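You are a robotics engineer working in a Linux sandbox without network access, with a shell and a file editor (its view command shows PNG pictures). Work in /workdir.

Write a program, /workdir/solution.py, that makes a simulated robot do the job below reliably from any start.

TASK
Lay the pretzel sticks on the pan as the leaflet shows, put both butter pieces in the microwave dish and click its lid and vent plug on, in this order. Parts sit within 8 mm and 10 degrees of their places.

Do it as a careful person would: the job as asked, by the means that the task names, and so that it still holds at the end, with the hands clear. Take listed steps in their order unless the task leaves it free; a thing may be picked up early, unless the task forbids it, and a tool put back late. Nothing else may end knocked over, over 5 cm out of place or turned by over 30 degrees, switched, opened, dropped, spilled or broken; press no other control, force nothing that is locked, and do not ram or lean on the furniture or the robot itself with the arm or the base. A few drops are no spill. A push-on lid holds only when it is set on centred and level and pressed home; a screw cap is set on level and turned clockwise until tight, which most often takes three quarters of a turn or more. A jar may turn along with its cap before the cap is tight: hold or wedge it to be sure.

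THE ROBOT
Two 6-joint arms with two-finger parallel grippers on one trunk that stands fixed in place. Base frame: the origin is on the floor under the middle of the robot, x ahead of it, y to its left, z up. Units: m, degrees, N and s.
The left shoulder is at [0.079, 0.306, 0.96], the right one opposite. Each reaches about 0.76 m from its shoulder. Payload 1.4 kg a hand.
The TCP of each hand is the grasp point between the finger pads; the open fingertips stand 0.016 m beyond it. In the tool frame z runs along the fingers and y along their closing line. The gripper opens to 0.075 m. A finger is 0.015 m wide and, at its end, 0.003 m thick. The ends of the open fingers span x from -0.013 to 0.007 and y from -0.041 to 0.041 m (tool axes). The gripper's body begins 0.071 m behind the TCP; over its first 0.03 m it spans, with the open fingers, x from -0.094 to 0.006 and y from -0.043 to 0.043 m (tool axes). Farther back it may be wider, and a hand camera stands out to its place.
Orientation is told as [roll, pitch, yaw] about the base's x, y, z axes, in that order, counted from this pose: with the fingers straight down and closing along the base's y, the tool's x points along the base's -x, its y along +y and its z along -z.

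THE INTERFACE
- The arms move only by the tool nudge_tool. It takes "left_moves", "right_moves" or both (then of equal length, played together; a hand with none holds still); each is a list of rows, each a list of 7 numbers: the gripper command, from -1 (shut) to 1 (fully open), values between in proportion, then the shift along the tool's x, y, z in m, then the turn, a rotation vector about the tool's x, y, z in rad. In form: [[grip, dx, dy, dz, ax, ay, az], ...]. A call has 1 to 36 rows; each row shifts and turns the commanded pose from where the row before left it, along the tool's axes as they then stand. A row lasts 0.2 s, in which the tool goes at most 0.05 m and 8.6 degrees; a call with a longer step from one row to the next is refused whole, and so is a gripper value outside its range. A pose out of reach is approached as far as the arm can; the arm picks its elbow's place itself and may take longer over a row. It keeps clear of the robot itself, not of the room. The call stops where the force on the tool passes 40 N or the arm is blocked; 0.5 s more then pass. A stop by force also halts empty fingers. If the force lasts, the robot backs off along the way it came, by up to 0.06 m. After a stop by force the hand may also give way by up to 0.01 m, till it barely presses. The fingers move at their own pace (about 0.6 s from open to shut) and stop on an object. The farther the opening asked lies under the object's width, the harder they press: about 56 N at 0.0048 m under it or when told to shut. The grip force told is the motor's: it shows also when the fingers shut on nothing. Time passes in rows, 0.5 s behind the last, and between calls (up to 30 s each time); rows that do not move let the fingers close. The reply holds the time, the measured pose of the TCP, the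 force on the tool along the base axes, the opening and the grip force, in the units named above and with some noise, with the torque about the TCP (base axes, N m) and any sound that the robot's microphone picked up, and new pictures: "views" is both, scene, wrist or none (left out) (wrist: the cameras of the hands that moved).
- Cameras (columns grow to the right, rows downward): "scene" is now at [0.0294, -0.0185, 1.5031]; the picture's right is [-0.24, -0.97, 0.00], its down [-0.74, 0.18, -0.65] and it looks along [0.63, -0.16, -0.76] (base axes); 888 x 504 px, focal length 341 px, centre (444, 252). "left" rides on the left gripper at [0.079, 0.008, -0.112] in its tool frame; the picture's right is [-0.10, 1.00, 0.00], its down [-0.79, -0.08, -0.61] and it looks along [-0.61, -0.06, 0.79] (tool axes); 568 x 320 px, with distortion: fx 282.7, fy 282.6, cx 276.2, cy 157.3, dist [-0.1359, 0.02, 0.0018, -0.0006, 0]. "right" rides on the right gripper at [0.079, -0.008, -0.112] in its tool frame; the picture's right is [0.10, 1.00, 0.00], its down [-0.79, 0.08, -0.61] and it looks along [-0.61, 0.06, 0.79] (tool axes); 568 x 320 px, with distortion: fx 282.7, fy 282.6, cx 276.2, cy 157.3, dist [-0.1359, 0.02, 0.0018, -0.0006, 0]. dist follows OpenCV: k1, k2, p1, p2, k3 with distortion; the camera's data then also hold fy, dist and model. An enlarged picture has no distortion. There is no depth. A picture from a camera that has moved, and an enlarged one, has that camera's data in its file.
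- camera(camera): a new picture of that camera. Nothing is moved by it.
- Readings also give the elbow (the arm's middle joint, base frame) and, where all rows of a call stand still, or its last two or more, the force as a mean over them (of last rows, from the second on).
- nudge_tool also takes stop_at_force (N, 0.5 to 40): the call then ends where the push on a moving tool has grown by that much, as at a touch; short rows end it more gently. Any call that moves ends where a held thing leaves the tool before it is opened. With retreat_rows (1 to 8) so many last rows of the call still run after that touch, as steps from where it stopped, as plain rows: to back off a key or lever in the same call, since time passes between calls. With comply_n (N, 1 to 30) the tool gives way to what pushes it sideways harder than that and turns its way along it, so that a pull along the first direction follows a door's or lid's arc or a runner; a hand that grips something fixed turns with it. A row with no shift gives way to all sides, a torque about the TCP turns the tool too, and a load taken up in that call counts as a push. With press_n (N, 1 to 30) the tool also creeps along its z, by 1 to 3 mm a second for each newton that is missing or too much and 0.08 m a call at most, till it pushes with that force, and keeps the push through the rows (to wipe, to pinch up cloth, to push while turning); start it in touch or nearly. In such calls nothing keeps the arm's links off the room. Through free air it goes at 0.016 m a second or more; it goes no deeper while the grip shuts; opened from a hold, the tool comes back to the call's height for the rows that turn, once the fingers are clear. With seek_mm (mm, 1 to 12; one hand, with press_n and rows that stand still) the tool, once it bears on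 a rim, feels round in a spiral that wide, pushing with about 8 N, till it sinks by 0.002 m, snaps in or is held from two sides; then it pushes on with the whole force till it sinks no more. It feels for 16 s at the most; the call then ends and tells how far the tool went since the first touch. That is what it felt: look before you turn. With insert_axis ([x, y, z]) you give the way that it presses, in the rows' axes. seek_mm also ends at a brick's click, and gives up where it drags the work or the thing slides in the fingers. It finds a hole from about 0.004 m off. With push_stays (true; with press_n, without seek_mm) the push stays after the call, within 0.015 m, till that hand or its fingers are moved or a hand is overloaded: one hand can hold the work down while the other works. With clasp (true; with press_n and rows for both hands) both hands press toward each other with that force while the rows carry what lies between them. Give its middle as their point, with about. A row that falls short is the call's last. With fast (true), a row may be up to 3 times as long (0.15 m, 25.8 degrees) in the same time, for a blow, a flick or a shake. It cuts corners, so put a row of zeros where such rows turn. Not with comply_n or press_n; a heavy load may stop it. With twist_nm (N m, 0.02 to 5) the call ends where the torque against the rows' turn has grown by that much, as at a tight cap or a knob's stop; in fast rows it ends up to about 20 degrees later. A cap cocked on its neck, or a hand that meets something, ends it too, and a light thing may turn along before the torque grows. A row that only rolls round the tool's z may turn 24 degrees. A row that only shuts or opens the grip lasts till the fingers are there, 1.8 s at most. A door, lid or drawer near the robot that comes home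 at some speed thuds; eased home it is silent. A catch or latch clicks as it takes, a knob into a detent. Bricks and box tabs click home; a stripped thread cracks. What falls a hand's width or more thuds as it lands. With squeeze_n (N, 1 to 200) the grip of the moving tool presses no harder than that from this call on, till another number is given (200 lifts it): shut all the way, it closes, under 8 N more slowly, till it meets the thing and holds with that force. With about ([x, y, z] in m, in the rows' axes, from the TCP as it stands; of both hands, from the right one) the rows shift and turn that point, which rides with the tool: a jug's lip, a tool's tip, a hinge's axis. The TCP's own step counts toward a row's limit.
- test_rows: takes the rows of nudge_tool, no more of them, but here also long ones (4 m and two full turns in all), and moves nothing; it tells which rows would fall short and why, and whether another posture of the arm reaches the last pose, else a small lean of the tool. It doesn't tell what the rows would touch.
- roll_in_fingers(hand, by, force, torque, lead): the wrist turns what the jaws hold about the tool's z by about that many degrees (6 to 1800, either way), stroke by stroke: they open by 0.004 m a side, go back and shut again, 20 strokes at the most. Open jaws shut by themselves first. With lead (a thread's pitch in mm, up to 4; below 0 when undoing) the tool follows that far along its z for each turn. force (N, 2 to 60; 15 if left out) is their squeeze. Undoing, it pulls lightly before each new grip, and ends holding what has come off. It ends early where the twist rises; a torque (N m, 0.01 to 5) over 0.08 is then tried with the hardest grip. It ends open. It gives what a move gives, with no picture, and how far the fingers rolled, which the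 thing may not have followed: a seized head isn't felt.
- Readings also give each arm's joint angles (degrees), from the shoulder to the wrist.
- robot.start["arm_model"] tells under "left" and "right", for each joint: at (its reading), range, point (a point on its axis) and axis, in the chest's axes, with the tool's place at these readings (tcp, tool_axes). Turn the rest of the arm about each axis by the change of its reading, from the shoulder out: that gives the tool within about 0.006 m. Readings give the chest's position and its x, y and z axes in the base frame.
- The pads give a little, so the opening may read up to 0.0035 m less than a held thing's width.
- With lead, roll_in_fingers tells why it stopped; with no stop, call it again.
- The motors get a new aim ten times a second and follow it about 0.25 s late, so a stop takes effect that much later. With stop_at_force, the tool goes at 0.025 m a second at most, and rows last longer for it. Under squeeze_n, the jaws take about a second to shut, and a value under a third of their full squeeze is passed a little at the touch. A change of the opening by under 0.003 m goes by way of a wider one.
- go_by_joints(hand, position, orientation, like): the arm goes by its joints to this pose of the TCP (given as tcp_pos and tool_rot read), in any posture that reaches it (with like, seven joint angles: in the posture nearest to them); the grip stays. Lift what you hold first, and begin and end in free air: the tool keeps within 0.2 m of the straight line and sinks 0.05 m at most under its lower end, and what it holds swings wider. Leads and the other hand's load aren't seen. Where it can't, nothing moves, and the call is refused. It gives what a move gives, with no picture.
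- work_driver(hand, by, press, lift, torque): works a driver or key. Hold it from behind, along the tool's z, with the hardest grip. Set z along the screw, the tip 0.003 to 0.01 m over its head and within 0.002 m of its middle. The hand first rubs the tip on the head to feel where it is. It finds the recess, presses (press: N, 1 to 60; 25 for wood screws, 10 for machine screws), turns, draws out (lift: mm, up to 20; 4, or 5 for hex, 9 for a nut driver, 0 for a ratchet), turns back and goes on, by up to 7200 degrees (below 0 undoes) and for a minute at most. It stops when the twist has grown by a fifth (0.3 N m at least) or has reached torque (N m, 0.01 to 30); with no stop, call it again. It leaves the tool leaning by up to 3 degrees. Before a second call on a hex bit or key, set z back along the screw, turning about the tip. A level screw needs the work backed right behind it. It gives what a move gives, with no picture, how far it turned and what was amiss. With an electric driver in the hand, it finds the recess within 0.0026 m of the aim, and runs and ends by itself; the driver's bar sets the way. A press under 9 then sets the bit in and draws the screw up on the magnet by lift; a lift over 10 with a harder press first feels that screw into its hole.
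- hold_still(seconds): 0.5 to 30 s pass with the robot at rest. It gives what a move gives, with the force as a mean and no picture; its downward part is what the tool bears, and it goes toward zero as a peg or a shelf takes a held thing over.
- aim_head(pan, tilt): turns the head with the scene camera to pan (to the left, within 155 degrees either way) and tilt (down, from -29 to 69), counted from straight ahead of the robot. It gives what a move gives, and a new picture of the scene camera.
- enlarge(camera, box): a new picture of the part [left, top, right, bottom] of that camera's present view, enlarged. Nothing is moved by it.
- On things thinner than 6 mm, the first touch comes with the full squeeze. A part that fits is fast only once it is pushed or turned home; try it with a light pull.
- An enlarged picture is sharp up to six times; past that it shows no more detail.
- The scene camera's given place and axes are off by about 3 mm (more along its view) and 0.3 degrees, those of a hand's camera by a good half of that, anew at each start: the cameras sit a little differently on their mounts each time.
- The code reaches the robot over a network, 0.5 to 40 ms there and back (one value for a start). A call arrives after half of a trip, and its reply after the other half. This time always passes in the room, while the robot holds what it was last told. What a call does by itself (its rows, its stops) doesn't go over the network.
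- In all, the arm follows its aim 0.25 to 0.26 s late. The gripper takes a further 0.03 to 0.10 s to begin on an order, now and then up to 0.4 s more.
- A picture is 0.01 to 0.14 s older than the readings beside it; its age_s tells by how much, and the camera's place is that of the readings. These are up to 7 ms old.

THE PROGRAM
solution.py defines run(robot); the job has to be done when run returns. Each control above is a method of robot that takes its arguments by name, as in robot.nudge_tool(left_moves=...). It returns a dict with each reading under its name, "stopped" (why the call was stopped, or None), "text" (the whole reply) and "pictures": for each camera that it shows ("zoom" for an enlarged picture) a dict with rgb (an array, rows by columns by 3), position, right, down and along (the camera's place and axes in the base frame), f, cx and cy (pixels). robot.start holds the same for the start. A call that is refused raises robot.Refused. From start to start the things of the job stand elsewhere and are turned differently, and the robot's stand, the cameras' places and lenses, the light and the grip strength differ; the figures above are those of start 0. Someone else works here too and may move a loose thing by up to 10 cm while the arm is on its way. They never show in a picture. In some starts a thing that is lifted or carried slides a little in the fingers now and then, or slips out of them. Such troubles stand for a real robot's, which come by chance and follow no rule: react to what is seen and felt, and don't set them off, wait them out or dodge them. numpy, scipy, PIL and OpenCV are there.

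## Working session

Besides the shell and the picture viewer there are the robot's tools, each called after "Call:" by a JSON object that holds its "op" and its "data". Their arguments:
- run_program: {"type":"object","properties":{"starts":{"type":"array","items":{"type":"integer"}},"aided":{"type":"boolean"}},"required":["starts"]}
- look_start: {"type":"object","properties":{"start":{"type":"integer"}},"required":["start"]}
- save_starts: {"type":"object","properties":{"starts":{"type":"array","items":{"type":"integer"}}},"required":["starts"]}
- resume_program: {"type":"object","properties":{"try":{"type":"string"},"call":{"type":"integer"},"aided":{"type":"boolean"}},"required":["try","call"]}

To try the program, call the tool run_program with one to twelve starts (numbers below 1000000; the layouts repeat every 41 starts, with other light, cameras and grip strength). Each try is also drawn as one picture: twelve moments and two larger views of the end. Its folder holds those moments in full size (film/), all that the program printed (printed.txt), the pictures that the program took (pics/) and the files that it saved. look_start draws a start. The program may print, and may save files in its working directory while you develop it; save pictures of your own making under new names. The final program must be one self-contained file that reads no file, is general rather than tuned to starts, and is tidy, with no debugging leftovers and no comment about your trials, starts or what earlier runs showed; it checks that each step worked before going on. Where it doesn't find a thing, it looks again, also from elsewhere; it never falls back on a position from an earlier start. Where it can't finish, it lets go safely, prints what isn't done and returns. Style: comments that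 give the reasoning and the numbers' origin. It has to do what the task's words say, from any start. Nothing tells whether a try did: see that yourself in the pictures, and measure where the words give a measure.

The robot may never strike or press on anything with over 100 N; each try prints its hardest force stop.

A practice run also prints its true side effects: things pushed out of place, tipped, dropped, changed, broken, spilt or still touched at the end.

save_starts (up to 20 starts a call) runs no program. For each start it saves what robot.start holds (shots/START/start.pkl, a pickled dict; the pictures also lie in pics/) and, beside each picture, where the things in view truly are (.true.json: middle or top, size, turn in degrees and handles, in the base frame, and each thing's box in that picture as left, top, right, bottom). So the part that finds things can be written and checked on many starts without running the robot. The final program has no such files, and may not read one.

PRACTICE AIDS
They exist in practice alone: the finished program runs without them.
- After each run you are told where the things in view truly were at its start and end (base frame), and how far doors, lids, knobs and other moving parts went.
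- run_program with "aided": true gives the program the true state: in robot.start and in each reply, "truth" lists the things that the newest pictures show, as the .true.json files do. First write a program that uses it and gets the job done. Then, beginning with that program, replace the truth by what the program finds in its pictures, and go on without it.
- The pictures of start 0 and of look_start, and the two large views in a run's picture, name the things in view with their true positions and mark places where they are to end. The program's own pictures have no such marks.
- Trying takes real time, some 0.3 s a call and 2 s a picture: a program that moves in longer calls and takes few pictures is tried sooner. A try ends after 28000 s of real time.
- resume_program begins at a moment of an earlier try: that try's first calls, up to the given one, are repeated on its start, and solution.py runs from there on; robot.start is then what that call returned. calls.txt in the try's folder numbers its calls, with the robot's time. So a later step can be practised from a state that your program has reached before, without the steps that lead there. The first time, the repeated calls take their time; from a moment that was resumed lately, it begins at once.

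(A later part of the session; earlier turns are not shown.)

```bash
cd /workdir; cat src/30_estimate.py
```

```text
# ---------------------------------------------------------------------------------------------
# Pictures, edge fitting and the filter
# ---------------------------------------------------------------------------------------------

def tones(rgb):
    """(log G, log R/G, log G/B).  Shade changes only the first, a colour cast shifts the others."""
    logs = np.log(np.asarray(rgb, np.float32) + 8)      # the 8 keeps grain in dark pixels small
    return np.stack([logs[..., 1], logs[..., 0] - logs[..., 1], logs[..., 1] - logs[..., 2]], -1)


def likeness(rgb, colour, tint):
    """How near the pixels are to a colour (the last two of the tones), 0 to 1.

    An overexposed channel may truly be as bright as the others ask.  That counts the less, the
    more it takes, and less again for pure white, which could be anything.
    """
    levels = np.log(rgb + 8) - np.float32([colour[0], 0, -colour[1]])
    lift = (levels.max(-1, keepdims=True) - levels) * np.clip((rgb - 240) / 10, 0, 1)
    plain, lifted = (np.exp(-0.5 * (np.diff(values) ** 2).sum(-1) / tint ** 2) for values in (levels, levels + lift))
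    return np.maximum(plain, lifted * np.exp(-0.5 * (lift.max(-1) / 0.3) ** 2) * np.clip((255 - rgb.min(-1)) / 30, 0.5, 1))


def given_pose(picture):
    axes = np.c_[picture["right"], picture["down"], picture["along"]]
    return frame(picture["position"], Rotation.from_matrix(axes).as_matrix())


class View:
    """A picture and the camera (the head or an arm, unmoved since) that took it."""

    def __init__(self, picture, camera):
        self.camera, self.given = camera, given_pose(picture)
        self.rgb = cv2.GaussianBlur(np.asarray(picture["rgb"], np.float32), (0, 0), 0.7)
        self.focal = np.array([picture["f"], picture.get("fy", picture["f"])])
        self.middle = np.array([picture["cx"], picture["cy"]]) - 0.5    # arrays count pixel centres
        self.distortion = picture.get("dist", np.zeros(5))
        self.refresh()
        self.free = np.ones(self.rgb.shape[:2], np.float32)
        for corners in camera.blinds():
            hull = cv2.convexHull(self.project(corners).round().astype(np.int32))
            cv2.fillConvexPoly(self.free, hull, 0)
        margin = 1 + 2 * int(self.focal[0] * 0.012)                     # 1.5 mm at the fingertips
        self.free = cv2.erode(self.free, np.ones((margin, margin)))

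    def refresh(self):
        self.pose = self.camera.eye(self.given)
        self.eye = self.pose[:3, 3]

    def project(self, points):
        local = (np.asarray(points) - self.eye) @ self.pose[:3, :3]
        x, y = np.moveaxis(np.clip(local[..., :2] / np.maximum(local[..., 2:], MM), -2, 2), -1, 0)
        k1, k2, p1, p2, k3 = self.distortion
        r2 = x * x + y * y
        gain = 1 + r2 * (k1 + r2 * (k2 + r2 * k3))
        return np.stack([x * gain + 2 * p1 * x * y + p2 * (r2 + 2 * x * x),
                         y * gain + 2 * p2 * x * y + p1 * (r2 + 2 * y * y)], -1) * self.focal + self.middle

    @staticmethod
    def sample(image, pixels):
        """Values at a two-dimensional array of pixels; NaN outside the picture."""
        pixels = pixels.astype(np.float32)
        return cv2.remap(image, pixels[..., 0], pixels[..., 1], cv2.INTER_LINEAR,
                         borderMode=cv2.BORDER_CONSTANT, borderValue=(math.nan,) * 4)

    def slide(self, points, height):
        """The points at that height which show in the same pixels."""
        return self.eye + (points - self.eye) * (height - self.eye[2]) / (points[..., 2:] - self.eye[2])


def match_edges(view, thing, looks, pixels, normals, window):
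    """Search across each model edge for the real one: (offset in pixels, weight, was it in view)."""
    reach = math.ceil(2.5 * window.max()) + 4
    offsets = np.arange(-reach, reach + 0.1, 0.5)
    line = pixels[:, None] + offsets[None, :, None] * normals[:, None]
    along = (normals[:, ::-1] * (1, -1))[:, None]
    profile = sum(view.sample(view.rgb, line + k * along) for k in (-1.5, 0, 1.5)) / 3
    free = np.isfinite(profile[..., 0])
    if not isinstance(thing, Fingers):
        free &= view.sample(view.free, line) > 0.5
    profile = np.nan_to_num(profile)

    def at(values, shift):
        return values[:, 6 + shift:values.shape[1] - 6 + shift]

    # Steps count relative to the local brightness.  Shadows make steps in brightness alone, so
    # steps in colour count double.
    level = (profile[..., 1] * free).sum(1, keepdims=True) / (free.sum(1, keepdims=True) + 1) + 15
    step = (at(profile, -2) - at(profile, 2)) / level[..., None]
    drop = step.mean(2)
    change = np.sqrt(drop ** 2 + 4 * ((step - drop[..., None]) ** 2).sum(2))
    grey = profile.mean(2)
    ridge = (2 * at(grey, 0) - at(grey, -4) - at(grey, 4)) / level
    looks = looks[:, None]
    strength = np.maximum(np.select([looks == BRIGHT, looks == DARK, looks == LINE], [drop, -drop, ridge], change), 0)
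    own, pale = (likeness(profile, np.multiply(thing.colour, share) + view.camera.cast, thing.tint) for share in (1, 0.55))
    glaring = 0.6 * pale * (profile[..., 1] > 160)
    trust = np.where(looks == OUTLINE, np.sqrt(at(np.maximum(own, glaring), -5)) * (1 - 0.7 * at(own, 5)), 1)
    trust = trust * at(free, -5) * at(free, 5) * strength ** 2 / (strength ** 2 + np.where(looks == OUTLINE, 0.08, 0.04) ** 2)

    before, here, after = strength[:, :-2], strength[:, 1:-1], strength[:, 2:]
    peak = (here >= before) & (here > after)
    exact = offsets[7:-7] + np.clip(0.25 * (before - after) / np.minimum(before - 2 * here + after, -1e-9), -0.5, 0.5)
    score = peak * trust[:, 1:-1] * np.exp(-0.5 * (exact / window[:, None]) ** 2)
    best = np.arange(len(pixels)), score.argmax(1)
    centre = len(offsets) // 2
    return exact[best], score[best], free[:, centre - 5] & free[:, centre + 5]


class Fit:
    """A thing's edge model fitted to a view, starting at `start` with the covariance `prior`.

    twist: from the start to the fitted pose; information: what the edges alone tell of it;
    seen: how many edge points were in view; quality: their mean weight, 0 to 1;
    merit: grows with the length of outline matched in the picture, to compare different starts.
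    """

    def __init__(self, view, thing, start, prior, screens=()):
        values, vectors = np.linalg.eigh(prior)
        root = vectors * np.sqrt(np.maximum(values, 0))
        self.twist, self.information, self.pull = np.zeros(6), np.zeros((6, 6)), np.zeros(6)
        self.pose, self.seen, self.quality, self.merit, self.surprise = start, 0, 0.0, 0.0, 0.0
        scale = view.focal[0] / norm(start[:3, 3] - view.eye)
        finest = max(1.0, 1.6 * thing.roughness[0] * MM * scale)
        widest, rounds_left = 22.0, 3
        while rounds_left:
            edges = thing.edges(apply(inv(self.pose), view.eye))
            points = apply(self.pose, edges[:, :3])
            shown = np.ones(len(edges), bool)
            for screen in screens:
                shown &= ~screen.hides(points, view.eye)
            if shown.sum() < 8:
                self.seen, self.quality, self.merit = 0, 0.0, 0.0
                return
            edges, points, rotation = edges[shown], points[shown], self.pose[:3, :3]
            pixels = view.project(points)
            flow = np.stack([view.project(points + 1e-5 * axis) - pixels for axis in np.eye(3)], 2) / 1e-5
            along, outward = (np.einsum("nij,nj->ni", flow, edges[:, k:k + 3] @ rotation.T) for k in (3, 6))
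            normals = unit(along)[:, ::-1] * (1, -1)
            normals *= np.where((normals * outward).sum(1) < 0, -1, 1)[:, None]
            push = np.einsum("ni,nij->nj", normals, flow)
            slope = np.hstack([push, np.cross(points - self.pose[:3, 3], push)])
            # The search begins as wide as the pose is uncertain and narrows round by round.
            window = np.minimum(np.maximum(1.3 * norm(slope @ root, axis=1), 2 * finest), widest)
            offset, weight, in_view = match_edges(view, thing, edges[:, 9], pixels, normals, window)
            self.seen = int(in_view.sum())
            self.quality = weight[in_view].sum() / max(self.seen, 1)
            self.merit = ((weight - thing.chance) * norm(along, axis=1) / norm(edges[:, 3:6], axis=1))[in_view].sum() * MM
            if window.max() > 4 * finest and isinstance(thing, Pan):
                weight = weight * (edges[:, 9] == OUTLINE)      # one ridge looks like the next
            weighted = slope * (weight / window ** 2)[:, None]
            if thing.softness:      # what a change of its width can explain tells nothing of its pose
                swell = push @ rotation[:, 1] * edges[:, 1] * thing.softness
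                share = swell * weight / window ** 2
                weighted -= np.outer(share, share @ slope) / (1 + share @ swell)
            self.information = slope.T @ weighted
            self.pull = weighted.T @ (offset + slope @ self.twist)
            whitened = np.linalg.solve(root.T @ self.information @ root + np.eye(6), root.T @ self.pull)
            self.twist, self.surprise = root @ whitened, norm(whitened)
            self.pose = twisted(start, self.twist)
            rounds_left -= widest <= finest
            widest = max(finest, 0.7 * window.max())

    def evidence(self, prior):
        """Log likelihood of the fit under that covariance, but for a constant."""
        blend = np.eye(6) + self.information @ prior
        return 0.5 * (self.pull @ prior @ np.linalg.solve(blend, self.pull) - np.linalg.slogdet(blend)[1])


NUDGED = spread((3, 3, 0), (0, 0, 2))       # on the table
SLID = spread((5, 0, 4), (0, 6, 0))         # between the pads, in the tool frame


class World:
    """The things on the table, and a Kalman filter over their poses and the robot's errors."""

    def __init__(self):
        # What to look for, in this order: each find may rest on those before it.
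        self.kinds = [Pan, DoughBoard, Dish, ButterBoard, Lid, WholeButter, HalfButter, SaltedStick, RyeStick, Plug]
        self.things, self.fixed, self.corner = [], [], None
        self.lost = []          # things that turned out not to be where they were thought to be
        self.mishaps = []       # poses of the tool at which a grip or a shove came to nothing
        self.slots, self.covariance = {}, np.zeros((0, 0))

    def forget(self, owner):
        if owner in self.slots:
            gone = self.slots.pop(owner)
            self.covariance = np.delete(np.delete(self.covariance, gone, 0), gone, 1)
            self.slots = {key: slot - len(gone) * (slot[0] > gone[0]) for key, slot in self.slots.items()}

    def lose(self, thing):
        self.forget(thing)
        self.things.remove(thing)
        self.lost.append(thing)

    def fasten(self, part):
        """The lid or the plug has clicked home, so it is no longer a thing of its own."""
        merged = (Dish, Butter, Lid) if isinstance(part, Lid) else Plug
        self.kinds = [kind for kind in self.kinds if not issubclass(kind, merged)]
        for thing in self.all(merged):
            self.lose(thing)
        if isinstance(part, Lid):
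            self.kinds.insert(0, ClosedDish)
            self.things.append(ClosedDish(flat(*part.centre[:2], TABLE + ClosedDish.foot, yaw_of(part.pose))))
            self.enter(self.things[-1], spread((3, 3, 0.3), (0.2, 0.2, 2)))
        else:
            self.one(ClosedDish).solids = ClosedDish.solids + [solid.at(Plug.spots[0]) for solid in Plug.solids]

    def enter(self, owner, deviations):
        """Start estimating the owner's errors afresh."""
        self.forget(owner)
        slot = self.slots[owner] = len(self.covariance) + np.arange(len(deviations))
        self.covariance = np.pad(self.covariance, (0, len(deviations)))
        self.covariance[slot, slot] = np.square(deviations)

    def loosen(self, thing, deviations):
        """Allow for the thing having shifted by so much."""
        slot = self.slots[thing]
        self.covariance[slot, slot] += np.square(deviations)

    def fade(self, slot, keep, deviations):
        """Let errors that hold only near one posture decay towards their general spread."""
        self.covariance[slot] *= keep
        self.covariance[:, slot] *= keep
        self.covariance[slot, slot] += (1 - keep ** 2) * np.square(deviations)

    def all(self, kind):
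        return [thing for thing in self.things if isinstance(thing, kind)]

    def one(self, kind):
        if not self.all(kind):
            raise Setback(f"the {kind.name} is not to be seen")
        return self.all(kind)[0]

    def screens(self, thing):
        """What may hide parts of the thing."""
        return [box for other in self.all(Part) if other is not thing and norm(other.centre - thing.centre) < 0.3
                for box in other.boxes()]

    def observe(self, view, thing, least_quality=None):
        """Fit the thing in the view and, if it is there, learn from it.  Tells whether it is."""
        view.refresh()
        place = thing.place
        # How each estimated error shifts the thing relative to the camera.
        effect = np.zeros((6, len(self.covariance)))
        effect[:, self.slots[thing]] = np.eye(6) if thing.holder is None else axes_of(thing.holder.pose)
        if thing.holder is not None:
            effect[:, self.slots[thing.holder]] += thing.holder.effect_on_tool(place[:3, 3])
        effect[:, self.slots[view.camera]] -= view.camera.effect_on_view(view, place[:3, 3])
        across, deep, angle = np.hypot(thing.roughness, view.camera.roughness)
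        ray = unit(place[:3, 3] - view.eye)
        noise = np.diag(spread(across, (angle, angle, angle / 3)) ** 2)
        noise[:3, :3] += np.outer(ray, ray) * (deep * MM) ** 2
        prior = effect @ self.covariance @ effect.T + noise
        # The thing may have been nudged, or have slid in the fingers; the fit tells whether it has.
        slack = NUDGED if thing.holder is None else SLID * isinstance(thing, Part)
        shift = effect[:, self.slots[thing]] * slack
        wider = prior + shift @ shift.T
        fit = Fit(view, thing, place, wider, self.screens(thing))
        if fit.seen < 20 or fit.quality < (least_quality or thing.least_quality) or fit.surprise > 5:
            return False
        if fit.evidence(wider) > fit.evidence(prior) + 2:
            self.loosen(thing, slack)
            prior = wider
        shared = self.covariance @ effect.T
        gain = shared @ inv(np.eye(6) + fit.information @ prior)
        self.covariance -= gain @ fit.information @ shared.T
        self.covariance = (self.covariance + self.covariance.T) / 2
        change = gain @ fit.pull
        for owner, slot in self.slots.items():
            if isinstance(owner, Thing):
                owner.pose = twisted(owner.pose, change[slot])
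            else:
                owner.correct(change[slot])
        view.refresh()
        return True

    def other_poses(self, part, head):
        """Where else the part may be.

        A held one may have swung.  Of a lying one, the head camera can't tell whether it is up on
        something or on the table behind that, and of the plug hardly which way up it is.
        """
        if part.holder:
            return [part.holder.pose @ part.swung(angle) for angle in part.swings if angle]
        supports = self.fixed[1:2] + [box for other in self.things if other is not part for box in other.boxes()]
        if isinstance(part, Plug):
            sight = head.wide.slide(part.centre, TABLE + np.arange(0.005, 0.08, 0.005)[:, None])
            return [pose for ground in {TABLE, *ground_under(sight, supports)} for pose in part.stances(head.wide, ground)]
        poses = [flat(*head.wide.slide(part.centre, TABLE + part.foot + height), yaw_of(part.pose))
                 for height in np.arange(0, 0.055, 0.007)]
        return [pose for pose in poses
                if pose[2, 3] - part.foot < ground_under(apply(pose, part.sole), supports).max() + 0.004]

    def reconsider(self, view, part, head):
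        """Move the estimate to one of those other poses if it fits the view clearly better."""
        view.refresh()
        rivals = [other for other in self.all(type(part)) if other is not part]
        prior = np.diag(spread((3, 3, 2), (2, 2, 15) if isinstance(part, Plug) else (4, 4, 3)) ** 2)
        if part.holder:
            slack = axes_of(part.holder.pose) * np.hypot(SLID / 2, spread(0.7, 1))
            prior = slack @ slack.T
        fits = [Fit(view, part, start, prior, self.screens(part)) for start in [part.place] + self.other_poses(part, head)]
        best = max((fit for fit in fits if fit is fits[0] or all(rival.off(fit.pose)[0] > 0.02 for rival in rivals)),
                   key=lambda fit: 1.25 * fit.merit + 4 if fit is fits[0] else fit.merit)
        if best is not fits[0] and best.quality > part.least_quality + 0.08:
            part.pose = inv(part.holder.pose) @ best.pose if part.holder else best.pose
            self.enter(part, np.hypot(SLID / 2, spread(0.7, 1)) if part.holder else spread(3, 3))


class Head:
    """The scene camera.  From 0.9 m away it only guides the hands' cameras, hence its roughness."""
    roughness = (1.2, 12.0, 1.5)

    def __init__(self, robot, world):
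        self.robot, self.error, self.cast = robot, np.zeros(6), np.zeros(2)
        world.enter(self, spread((3.5, 3, 5), 0.3))     # the stated error of its mount

    def correct(self, change):
        self.error += change

    def eye(self, given):
        return twisted(given, self.error)

    def effect_on_view(self, view, point):
        return lever(point - view.eye)

    def blinds(self):
        return []

    def aim(self, pan, tilt):
        self.wide = View(self.robot.aim_head(pan=pan, tilt=tilt)["pictures"]["scene"], self)

    def zoom(self, points):
        """An enlarged view that holds these points."""
        self.wide.refresh()
        pixels = np.clip(self.wide.project(points), 0, np.array(self.wide.rgb.shape[1::-1]) - 1)
        box = [int(value) for value in (*pixels.min(0), *pixels.max(0) + 1)]
        return View(self.robot.enlarge(camera="scene", box=box)["pictures"]["zoom"], self)
```

```bash
cd /workdir; cat src/50_survey.py; cat dev/hooks.py dev/ed.py dev/lg.sh
```

```text
# ---------------------------------------------------------------------------------------------
# Finding the things with the head camera
# ---------------------------------------------------------------------------------------------

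WOOD = (0.25, 0.41)                 # the table's colour
TABLE_DEPTH, TABLE_WIDTH = 0.47, 1.04   # of the part that this job uses, from the front left corner
FAINT, CLEAR = 0.03, 0.09           # scores of finds: things in full view get 0.07 to 0.8, clutter up to 0.07


def blur(image, sigma):
    return cv2.GaussianBlur(np.asarray(image, np.float32), (0, 0), sigma)


def level_grid(xs, ys):
    return np.stack(np.meshgrid(xs, ys, [TABLE], indexing="ij"), -1)[:, :, 0]


def find_corner(view):
    """(x, y) of the table's front left corner: where the wood ends towards the robot and to the left."""
    xs, ys = np.arange(0.1, 0.9, 0.002), np.arange(-0.3, 0.9, 0.002)
    rgb = np.nan_to_num(view.sample(view.rgb, view.project(level_grid(xs, ys))))
    wood = likeness(rgb, WOOD, 0.15) > 0.5
    rows = np.flatnonzero(wood[:, ys < 0.3].mean(1) > 0.5)
    if not len(rows):
        raise Setback("the table is not to be seen")
    # The top's front face shows too, for about 1 cm; it is darker than the top.
    strip = slice(rows[0], rows[0] + 14)
    front = rows[0] + 2 + np.diff(np.median(tones(rgb[strip])[:, ys < 0.3, 0], axis=1))[1:].argmax()
    columns = np.flatnonzero(wood[front:front + 30].mean(0) > 0.3)
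    return np.array([xs[front], ys[columns[-1]]])


def specks(view):
    """Density of small dark spots: where brightness curves upward in every direction."""
    (xx, xy), (_, yy) = map(np.gradient, np.gradient(np.log(view.rgb.sum(2) + 24)))
    return blur((xx + yy) / 2 - np.hypot((xx - yy) / 2, xy) > 0.02, 3)


class Chart:
    """The table as from above: a view of its left half and one of its right, resampled on its plane."""
    step = 0.002

    def __init__(self, views, corner):
        self.views, self.corner = views, corner
        self.points = level_grid(corner[0] + np.arange(-0.04, TABLE_DEPTH, self.step),
                                 corner[1] + np.arange(-TABLE_WIDTH, 0.04, self.step))
        left, right = (view.sample(np.dstack([view.rgb, specks(view)]), view.project(self.points))
                       for view in self.views)
        layers = np.nan_to_num(np.where(np.isfinite(left), left, right))
        tone, self.rgb, self.specks = tones(layers[..., :3]), blur(layers[..., :3], 0.7), np.minimum(layers[..., 3] / 0.05, 1)
        # The wood is the measure of the camera's colour cast and of the uneven light.
        camera = views[0].camera
        if isinstance(camera, Head):
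            camera.cast = np.median(tone[likeness(self.rgb, WOOD, 0.08) > 0.5][:, 1:], axis=0) - WOOD
        wood = self.like(WOOD, 0.04) + 1e-4
        self.light = tone[..., 0] - blur(tone[..., 0] * wood, 0.07 / self.step) / blur(wood, 0.07 / self.step)
        # Edges by their direction, as twice its angle, so that clutter averages out.
        slopes = np.gradient(tone * (1, 2, 2), axis=(0, 1))
        doubled = ((slopes[0] + 1j * slopes[1]) ** 2).sum(2)
        self.edges = np.complex64(doubled / (np.abs(doubled) + 0.05 ** 2))
        self.open = np.ones(wood.shape, np.float32)     # where no part has been found yet
        self.leaflets = self.find_leaflets()
        self.bare = self.open.copy()                    # where nothing at all has

    def like(self, colour, tint):
        return likeness(self.rgb, self.views[0].camera.cast + colour, tint)

    def find_leaflets(self):
        """Boxes for the cards that stand at the back, leaning away by 15 degrees or more."""
        paper = (self.like((0.01, 0.03), 0.07) > 0.5) & (self.points[..., 0] > self.corner[0] + 0.3)
        boxes = []
        for outline in cv2.findContours(np.uint8(paper), cv2.RETR_EXTERNAL, cv2.CHAIN_APPROX_NONE)[0]:
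            hull = cv2.convexHull(outline)
            if cv2.contourArea(hull) * self.step ** 2 < 0.01 or hull[..., 1].max() < len(paper) - 9:
                continue
            cv2.fillConvexPoly(self.open, hull, 0)
            corners = [self.points[row, column] for column, row in cv2.approxPolyDP(hull, 3, True)[:, 0]]
            sides = [(a, b) for a, b in zip(corners, np.roll(corners, 1, 0)) if abs(a[1] - b[1]) > 0.12]
            if sides:
                a, b = sorted(min(sides, key=lambda side: side[0][0] + side[1][0]), key=lambda end: end[1])
                foot = flat(*(a + b) / 2, math.atan2(a[0] - b[0], b[1] - a[1]))
                card = Box.between((0, -norm(b - a) / 2, 0), (0.1, norm(b - a) / 2, 0.28))
                boxes.append(card.at(foot @ frame(rotation=turn((0, 15 * DEG, 0)))))
        return boxes

    def view_of(self, point):
        return self.views[int(point[1] < self.corner[1] - TABLE_WIDTH / 2)]

    def cells(self, points):
        """Where points show on the chart, as (column, row)."""
        return (self.views[0].slide(points, TABLE) - self.points[0, 0])[:, 1::-1] / self.step

    def surface(self, kind):
        """How much each cell looks like the kind's surface, 0 to 1."""
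        own = self.like(kind.colour, kind.tint)
        if kind in (Plug, ButterBoard, SaltedStick):
            own *= np.clip(self.light / 0.3, 0, 1)      # brighter than the wood, unlike the pan
        if kind is RyeStick:
            own *= 1.5 * self.specks                    # its colour is nearly the wood's
        if kind is ButterBoard:
            own = np.maximum(own, 0.7 * self.like(Butter.colour, Butter.tint))
        if kind is Plug:                                # even on white, it stands out from its shadow
            disc = cv2.getStructuringElement(cv2.MORPH_ELLIPSE, (15, 15))
            own *= np.minimum(cv2.morphologyEx(blur(self.light, 0.7), cv2.MORPH_TOPHAT, disc) / 0.12, 1)
        return own if issubclass(kind, Part) else own * self.bare

    def leads(self, kind, surface):
        """Likely places of the kind's top face, by its surface and outline: (score, point on the table, yaw)."""
        half_x, half_y, radius, height = kind.face
        above = self.views[0].eye[2] - TABLE
        step = self.step * (above - kind.foot - height) / above
        size = [fft.next_fast_len(n + int(half_x / step)) for n in surface.shape]
        reach = int(math.hypot(half_x, half_y) / step) + 4
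        ticks = np.arange(-reach, reach + 1) * step
        plane = level_grid(ticks, ticks)
        spectra = fft.fft2(self.edges, size), fft.fft2(surface * self.open, size)
        # Parts lie any way round; the pan, dish and boards stand roughly along the table.
        turns = (0, math.pi) if issubclass(kind, Part) else (60 * DEG, 120 * DEG)
        yaws, scores = np.arange(*turns, 0.008 / half_x) if half_x > radius else [0.0], []
        for yaw in yaws:
            distance = Box(flat(0, 0, 0, yaw), (half_x - radius, half_y - radius, 9), radius).distance(plane)
            slopes = np.gradient(distance / step)
            ring, inside = np.exp(-0.5 * (distance / 0.002) ** 2), distance < -0.002
            kernels = ring * (slopes[0] - 1j * slopes[1]) ** 2 / ring.sum(), inside / inside.sum()
            outline, filled = (fft.ifft2(spectrum * fft.fft2(np.complex64(kernel), size)).real
                               for spectrum, kernel in zip(spectra, kernels))
            scores.append(np.roll(outline * filled, (-reach, -reach), (0, 1))[:surface.shape[0], :surface.shape[1]])
        best, which = np.max(scores, 0), np.argmax(scores, 0)
        peaks = np.argwhere(best == cv2.dilate(best, np.ones((9, 9))))
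        peaks = sorted(map(tuple, peaks), key=lambda peak: -best[peak])[:3 + 2 * kind.count]
        return [(best[peak], self.points[peak], yaws[which[peak]]) for peak in peaks if best[peak] > best.max() / 4]

    def lay(self, kind, point, height, yaw, supports):
        """The resting pose in which the point at that height over the thing's origin shows at `point`."""
        view = self.view_of(point)
        if not issubclass(kind, Part):
            return flat(*view.slide(point, TABLE + kind.foot + height)[:2], TABLE + kind.foot, yaw)
        # Most likely it lies on the table, a board or the floor of the pan or dish ...
        floors, z = [box for box in supports if min(box.half[:2]) > 0.015 and box.top < TABLE + 0.015], TABLE
        for _ in range(3):
            pose = resting(kind, *view.slide(point, z + height)[:2], yaw, floors)
            z = pose[2, 3]
        core = apply(pose, sole(kind.face[0] - 0.005, kind.face[1] - 0.005, -kind.foot / 2))
        if np.all(ground_under(core, supports) < core[:, 2]):
            return pose
        # ... but if something is in its way there, it lies on that: go down the line of sight.
        z = TABLE + 0.1
        while True:
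            pose = resting(kind, *view.slide(point, z + height)[:2], yaw, supports)
            if pose[2, 3] > z - 0.0005:
                return pose
            z = max(pose[2, 3], z - 0.008)

    def claim(self, thing):
        """Keep later finds from making use of what this thing explains."""
        view = self.view_of(thing.centre)
        cells = self.cells(apply(thing.pose, thing.edges(apply(inv(thing.pose), view.eye))[:, :3]))
        hull, line = cv2.convexHull(np.int32(np.round(cells))), np.zeros(self.open.shape, np.uint8)
        cv2.fillConvexPoly(self.open if isinstance(thing, Part) else self.bare, hull, 0)
        if isinstance(thing, ButterBoard):              # its white corners would pass for the plug
            self.edges[cv2.polylines(line, [hull], True, 1, 3) > 0] = 0

    def share(self, thing, surface):
        """How much of the thing's top looks like it and isn't claimed by another."""
        half_x, half_y, _, height = thing.face
        top = Box(flat(*thing.centre + height * UP, yaw_of(thing.pose)), (half_x - 0.005, half_y - 0.006, 0)).grid(half_y / 3)
        return np.nan_to_num(View.sample(surface * self.open, self.cells(top)[None])).mean()

    def find(self, kind, count, supports, lost=()):
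        """Up to so many things of a kind, best first: (score, thing)."""
        surface, guesses, found = self.surface(kind), [], []
        for score, point, yaw in self.leads(kind, surface):
            thing, view = kind(self.lay(kind, point, kind.face[3], yaw, supports)), self.view_of(point)
            for _ in range(2):
                fit = Fit(view, thing, thing.pose, np.diag(spread((3, 3, 0), (0, 0, 3)) ** 2))
                thing.pose = self.lay(kind, fit.pose[:3, 3], 0, yaw_of(fit.pose), supports)
            if kind is Dish:
                thing.pose = max((thing.pose, thing.pose @ flat(0, 0, 0, math.pi)), key=self.divider_shows)
            # If a hand has looked for it here in vain, it is either clutter or hard to make out.
            doubts = sum(isinstance(old, kind) and old.shows_as(thing, view) for old in lost)
            thing.least_quality *= 0.75 ** doubts
            guesses.append((math.sqrt(score) * fit.quality * 0.6 ** doubts, thing))
        while guesses and len(found) < count:
            scores = [score * self.share(thing, surface) for score, thing in guesses]
            if max(scores) < FAINT:
                break
            found.append((max(scores), guesses.pop(np.argmax(scores))[1]))
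            self.claim(found[-1][1])
        return found

    def divider_shows(self, pose):
        """How much brighter than its surroundings the place of the dish's white divider is."""
        before, on, after = (View.sample(self.light, self.cells(apply(pose, sole(0, 0.01, 0.008) + (DIVIDER + x, 0, 0)))[None]).mean()
                             for x in (-0.008, 0, 0.008))
        return on - max(before, after)


def merge(known, finds, view):
    """The things of one kind, from those known before and the new finds.

    One that hasn't moved keeps its finer estimate.  One that isn't found is taken to be hidden
    where it was, unless a clear find elsewhere accounts for it.
    """
    left, kept, new = list(known), [], []
    for score, find in finds:
        same = [old for old in left if old.shows_as(find, view)][:1]
        left = [old for old in left if old not in same]
        kept += same
        new += [] if same else [(score, find)]
    others = sorted(new + [(CLEAR, old) for old in left], key=lambda entry: -entry[0])
    return kept + [thing for _, thing in others]


def supports_among(things, world):
    return world.fixed[1:2] + [box for thing in things if not isinstance(thing, (Stick, Butter)) for box in thing.boxes()]


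def admit(world, thing, view):
    """Start estimating a new find.  Its height and tilt are sure, unless it lies at the edge of something."""
    supports = [box for other in world.things if other is not thing for box in other.boxes()]
    around = apply(thing.pose, sole(thing.face[0], thing.face[1] - 0.005, 0))
    unsure = isinstance(thing, Part) and np.ptp(ground_under(around, supports)) > 0
    world.enter(thing, spread((8, 8, 2), (3, 3, 5)) if unsure else spread((8, 8, 0.3), (0.2, 0.2, 5)))
    world.observe(view, thing, 0.1)


def survey(world, head):
    """Find everything anew."""
    head.wide.refresh()
    world.corner = find_corner(head.wide)
    chart = Chart([head.zoom(apply(flat(*world.corner, TABLE), [(x, y, 0) for x in (-0.04, TABLE_DEPTH) for y in ys]))
                   for ys in ((0.04, -0.66), (-0.34, -TABLE_WIDTH))], world.corner)
    world.fixed = furniture(world.corner) + chart.leaflets
    dishes = [thing for thing in world.lost + world.things if isinstance(thing, Dish)]
    held, found = [thing for thing in world.things if thing.holder], []
    for kind in world.kinds:
        known = [thing for thing in world.all(kind) if thing not in held]
        count = kind.count - sum(isinstance(thing, kind) for thing in held)
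        if count:
            found += merge(known, chart.find(kind, count, supports_among(found, world), world.lost), head.wide)[:count]
    for thing in world.things:
        if thing not in found + held:
            world.forget(thing)
    world.things = found + held
    for thing in found:
        if thing not in world.slots:
            # By now butter may hide the divider, but a dish that was shifted hasn't been turned round.
            if isinstance(thing, Dish) and dishes and thing.pose[:3, 0] @ dishes[0].pose[:3, 0] < 0:
                thing.pose = thing.pose @ flat(0, 0, 0, math.pi)
            admit(world, thing, chart.view_of(thing.centre))


def spot_missing(world, view, kind):
    """Look in a hand's view for one more thing of a kind.  Tells whether there is one."""
    chart = Chart([view, view], world.corner)
    for thing in world.things:
        chart.claim(thing)
    for score, thing in chart.find(kind, 1, supports_among(world.things, world)):
        if score > CLEAR:
            world.things.append(thing)
            admit(world, thing, view)
            return True
    return False
# ---- dev hooks ----
import pickle, time, traceback
np.set_printoptions(precision=1, suppress=True, linewidth=220)
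LOG = open('log.txt', 'w'); REC = []; VIEWS = []; T0 = time.time()
def note(*a): print(*a, file=LOG, flush=True)
def mmdeg(t): return np.round(t / spread(1, 1), 1)
def ps(p): return '(%.3f %.3f %.3f y%.0f t%.0f)' % (*p[:3, 3], yaw_of(p) / DEG, tilt_of(p) / DEG)
def ts(p): return '(%.3f %.3f %.3f p%.0f y%.0f r%.0f)' % (*p[:3, 3], *tool_angles(p) / DEG)
class Spy:
    def __init__(s, r): s.r = r; s.start = r.start; s.Refused = r.Refused; s.n = 0
    def __getattr__(s, name):
        def call(**k):
            rep = getattr(s.r, name)(**k); s.n += 1
            REC.append((s.n, name, k, {a: b for a, b in rep.items() if a != 'pictures'}))
            extra = [l for l in rep['text'].split('\n') if l and not l.startswith(('stops so', 'clock', 'left', 'right', 'chest', 'head'))]
            if name == 'nudge_tool' and (extra or rep['stopped']): note('   !!', s.n, rep['stopped'], extra)
            return rep
        return call
def overlay(view, things, scale):
    im = cv2.resize(np.clip(view.rgb, 0, 255).astype(np.uint8)[:, :, ::-1], None, fx=scale, fy=scale, interpolation=cv2.INTER_CUBIC)
    view.refresh()
    for t in things:
        e = t.edges(apply(inv(t.place), view.eye))
        for u, v in (view.project(apply(t.place, e[:, :3])) + .5) * scale - .5:
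            if abs(u) < 5000 and abs(v) < 5000: cv2.circle(im, (int(round(u)), int(round(v))), 1 if scale > 1 else 0, (0, 0, 255) if t in getattr(view, 'ok', things) else (255, 255, 0), -1)
    return im
def wrap(cls, name):
    def deco(f):
        old = getattr(cls, name)
        setattr(cls, name, lambda *a, **k: f(old, *a, **k))
    return deco
LAST = {}
@wrap(Fit, '__init__')
def _(old, s, *a, **k): old(s, *a, **k); LAST['fit'] = s
@wrap(World, 'loosen')
def _(old, s, *a, **k): old(s, *a, **k); LAST['loose'] = '~'
@wrap(World, 'observe')
def _(old, s, view, thing, *a, **k):
    LAST['loose'] = ''; ok = old(s, view, thing, *a, **k); f = LAST['fit']
    view.ok = getattr(view, 'ok', []) + [thing] * bool(ok)
    if f.seen >= 20:
        LAST.setdefault('obs', []).append('%s%s%s %d/%.2f/%.1f' % ('' if ok else 'x', LAST['loose'], ''.join(c for c in type(thing).__name__ if c.isupper()) if sum(c.isupper() for c in type(thing).__name__) > 1 else type(thing).__name__, f.seen, f.quality, norm(f.twist[:3]) * 1e3))
    return ok
@wrap(Job, 'look')
def _(old, s, arm, *need, **k):
    LAST['obs'] = []; p0 = arm.pose.copy(); LAST['views'] = []
    try: return old(s, arm, *need, **k)
    finally:
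        note('   look', s.robot.n, 'd', mmdeg(twist_to(arm.pose, p0)), '|', ', '.join(LAST['obs']), '| held %s' % mmdeg(twist_to(arm.held.pose, LAST.get('held0', arm.held.pose))) if arm.held else '')
        for n, v in LAST['views']:
            cv2.imwrite('v%03d.jpg' % n, overlay(v, s.world.things, 1.6 if v.rgb.shape[1] < 600 else 1.01), [cv2.IMWRITE_JPEG_QUALITY, 85])
            VIEWS.append(dict(n=n, arm=arm.name, eye=v.pose, tool=arm.pose, gap=arm.gap, cast=arm.cast, things=[(type(t).__name__, t.place, t.holder is not None) for t in s.world.things]))
for nm in ('look',):
    @wrap(Arm, nm)
    def _(old, s, *a, **k):
        v = old(s, *a, **k); LAST.setdefault('views', []).append((s.robot.n, v)); return v
@wrap(Arm, 'follow')
def _(old, s, poses, *a, **k):
    try: return old(s, poses, *a, **k)
    finally: note('  ', s.name[0], s.robot.n, 'n%d' % len(poses), ts(poses[-1]), 'miss', mmdeg(twist_to(s.pose, poses[-1])), 'F', s.force, 'gap %.1f' % (s.gap * 1e3), k or '')
@wrap(Arm, 'grip')
def _(old, s, *a, **k):
    try: return old(s, *a, **k)
    finally: note('   grip', s.robot.n, a, k, 'gap %.1f' % (s.gap * 1e3), REC[-1][3].get(s.name + '_gripper_force'))
@wrap(Job, 'take')
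def _(old, s, p):
    note('TAKE', s.robot.n, p.part.name, ps(p.part.place), p.arm.name, 'cost %.1f' % p.cost, 'grasp', ts(p.grasp), 'to', p.anchor and p.anchor.name, ps(p.spot), 't=%.0f' % (time.time() - T0))
    r = old(s, p); LAST['held0'] = p.part.pose.copy(); return r
@wrap(Job, 'shove')
def _(old, s, p):
    note('SHOVE', s.robot.n, p.part.name, ps(p.part.place), p.arm.name, 'cost %.1f' % p.cost, ts(p.part.place @ p.grasp), 'by', p.shift * 1e3); return old(s, p)
@wrap(Job, 'leave')
def _(old, s, p):
    note('LEAVE', s.robot.n, p.part.name, p.anchor and p.anchor.name, ps(p.spot), 'pivot %.0f' % (p.part.pivot * 1e3)); old(s, p)
    note('   left at', mmdeg(twist_to(p.part.place, p.anchor.place @ p.spot if p.anchor else p.spot))[:3])
@wrap(Planner, 'landing')
def _(old, s, *a, **k):
    b = old(s, *a, **k)
    if b and s.steady: note('   berth c%.1f lean %.0f lift %.1f swing %.0f' % (b.cost, tilt_of(b.turn) / DEG, b.lift * 1e3, twist_to(inv(b.grasp), s.part.pose)[4] / DEG))
    return b
@wrap(Job, 'calibrate')
def _(old, s, arm):
    old(s, arm); e = arm.errors
    note('CAL', arm.name, 'off', e[OFFSET] / DEG, 'play', e[PLAY] / DEG * 10, 'sag', e[SAG] / DEG, 'base', mmdeg(e[BASE]), 'mount', mmdeg(e[MOUNT]), 'cast', arm.cast * 100, 'head', mmdeg(s.head.error))
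@wrap(Setback, '__init__')
def _(old, s, *a): old(s, *a); note('SETBACK', *a)
@wrap(Chart, '__init__')
def _(old, s, *a): old(s, *a); LAST['chart'] = s
@wrap(Chart, 'find')
def _(old, s, *a):
    r = old(s, *a)
    for score, t in r: t.score = [score]
    return r
@wrap(World, 'reconsider')
def _(old, s, view, part, *a):
    p = part.pose; old(s, view, part, *a)
    if part.pose is not p: note('SOUND', part.name, ps(p), '->', ps(part.pose))
_survey = survey
def survey(world, head):
    before = list(world.things); _survey(world, head)
    note('SURVEY', head.robot.n, len(world.things), '; '.join('%s %s s%.2f' % (t.name, ps(t.pose), getattr(t, 'score', [0])[0]) for t in world.things if t not in before))
    cv2.imwrite('s%03d.jpg' % head.robot.n, np.hstack([overlay(v, world.things, 1) for v in LAST['chart'].views if v.__dict__.pop('ok', 1) is not None]))
def truth_report(robot):
    """aided only: true offsets of the parts from their places"""
    T = {}
    for n, name, k, rep in REC[::-1]:
        if name == 'enlarge' and k['camera'] == 'scene' and 'truth' in rep:
            for t in rep['truth']: T[t['name'], tuple(t['centre'])] = t
        elif T: break
    T = list(T.values()); out = []
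    P = lambda t: flat(*t['centre'], t['yaw'] * DEG)
    for anchor, names in (('fluted pan', ('pretzel',)), ('microwave dish', ('butter stick', 'lid', 'vent plug'))):
        for a in [t for t in T if t['name'] == anchor]:
            for t in T:
                if any(n in t['name'] for n in names):
                    L = inv(P(a)) @ P(t)
                    out.append('%s[%.0f %.0f %.0f y%.0f t%d]' % (t['name'][:2], *L[:3, 3] * 1e3, (yaw_of(L) / DEG + 45) % 90 - 45, t['tilt']))
    if out: note('TRUTH', *out)
def run(robot):
    robot = Spy(robot)
    try: Job(robot).do()
    except Exception: note(traceback.format_exc()); print('CRASH')
    truth_report(robot); note('END calls', robot.n, 't=%.0f' % (time.time() - T0), 'cpu %.0f' % time.process_time())
    pickle.dump((REC, VIEWS), open('rec.pkl', 'wb'))
def sub(f,a,b,n=1):
    import glob
    f=glob.glob(f'/workdir/src/{f}*.py')[0] if isinstance(f,int) else f
    s=open(f).read(); assert s.count(a)>=1,(f,a); assert n==0 or s.count(a)==1,('many',f,a)
    open(f,'w').write(s.replace(a,b))
#!/bin/bash
# lg.sh run from to [width] : log lines between call numbers
python3 - "$@" <<'P'
import sys,re
run,a,b=sys.argv[1],int(sys.argv[2]),int(sys.argv[3]); w=int(sys.argv[4]) if len(sys.argv)>4 else 190; n=0
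for l in open(f'/workdir/runs/{run}/log.txt'):
    m=re.match(r'\s*(?:[lr]|look|grip|TAKE|LEAVE|SHOVE|SURVEY|!!) (\d+)',l)
    if m: n=int(m.group(1))
    if a<=n<=b and not re.search(r"None \[.stops so far: \d+.\]",l):
        l=re.sub(r' +',' ',l.strip()).replace('[ ','[').replace(' ]',']'); l=re.sub(r'(?<![\d])0\.(?=\d)','.',l); print(l[:w])
P
```

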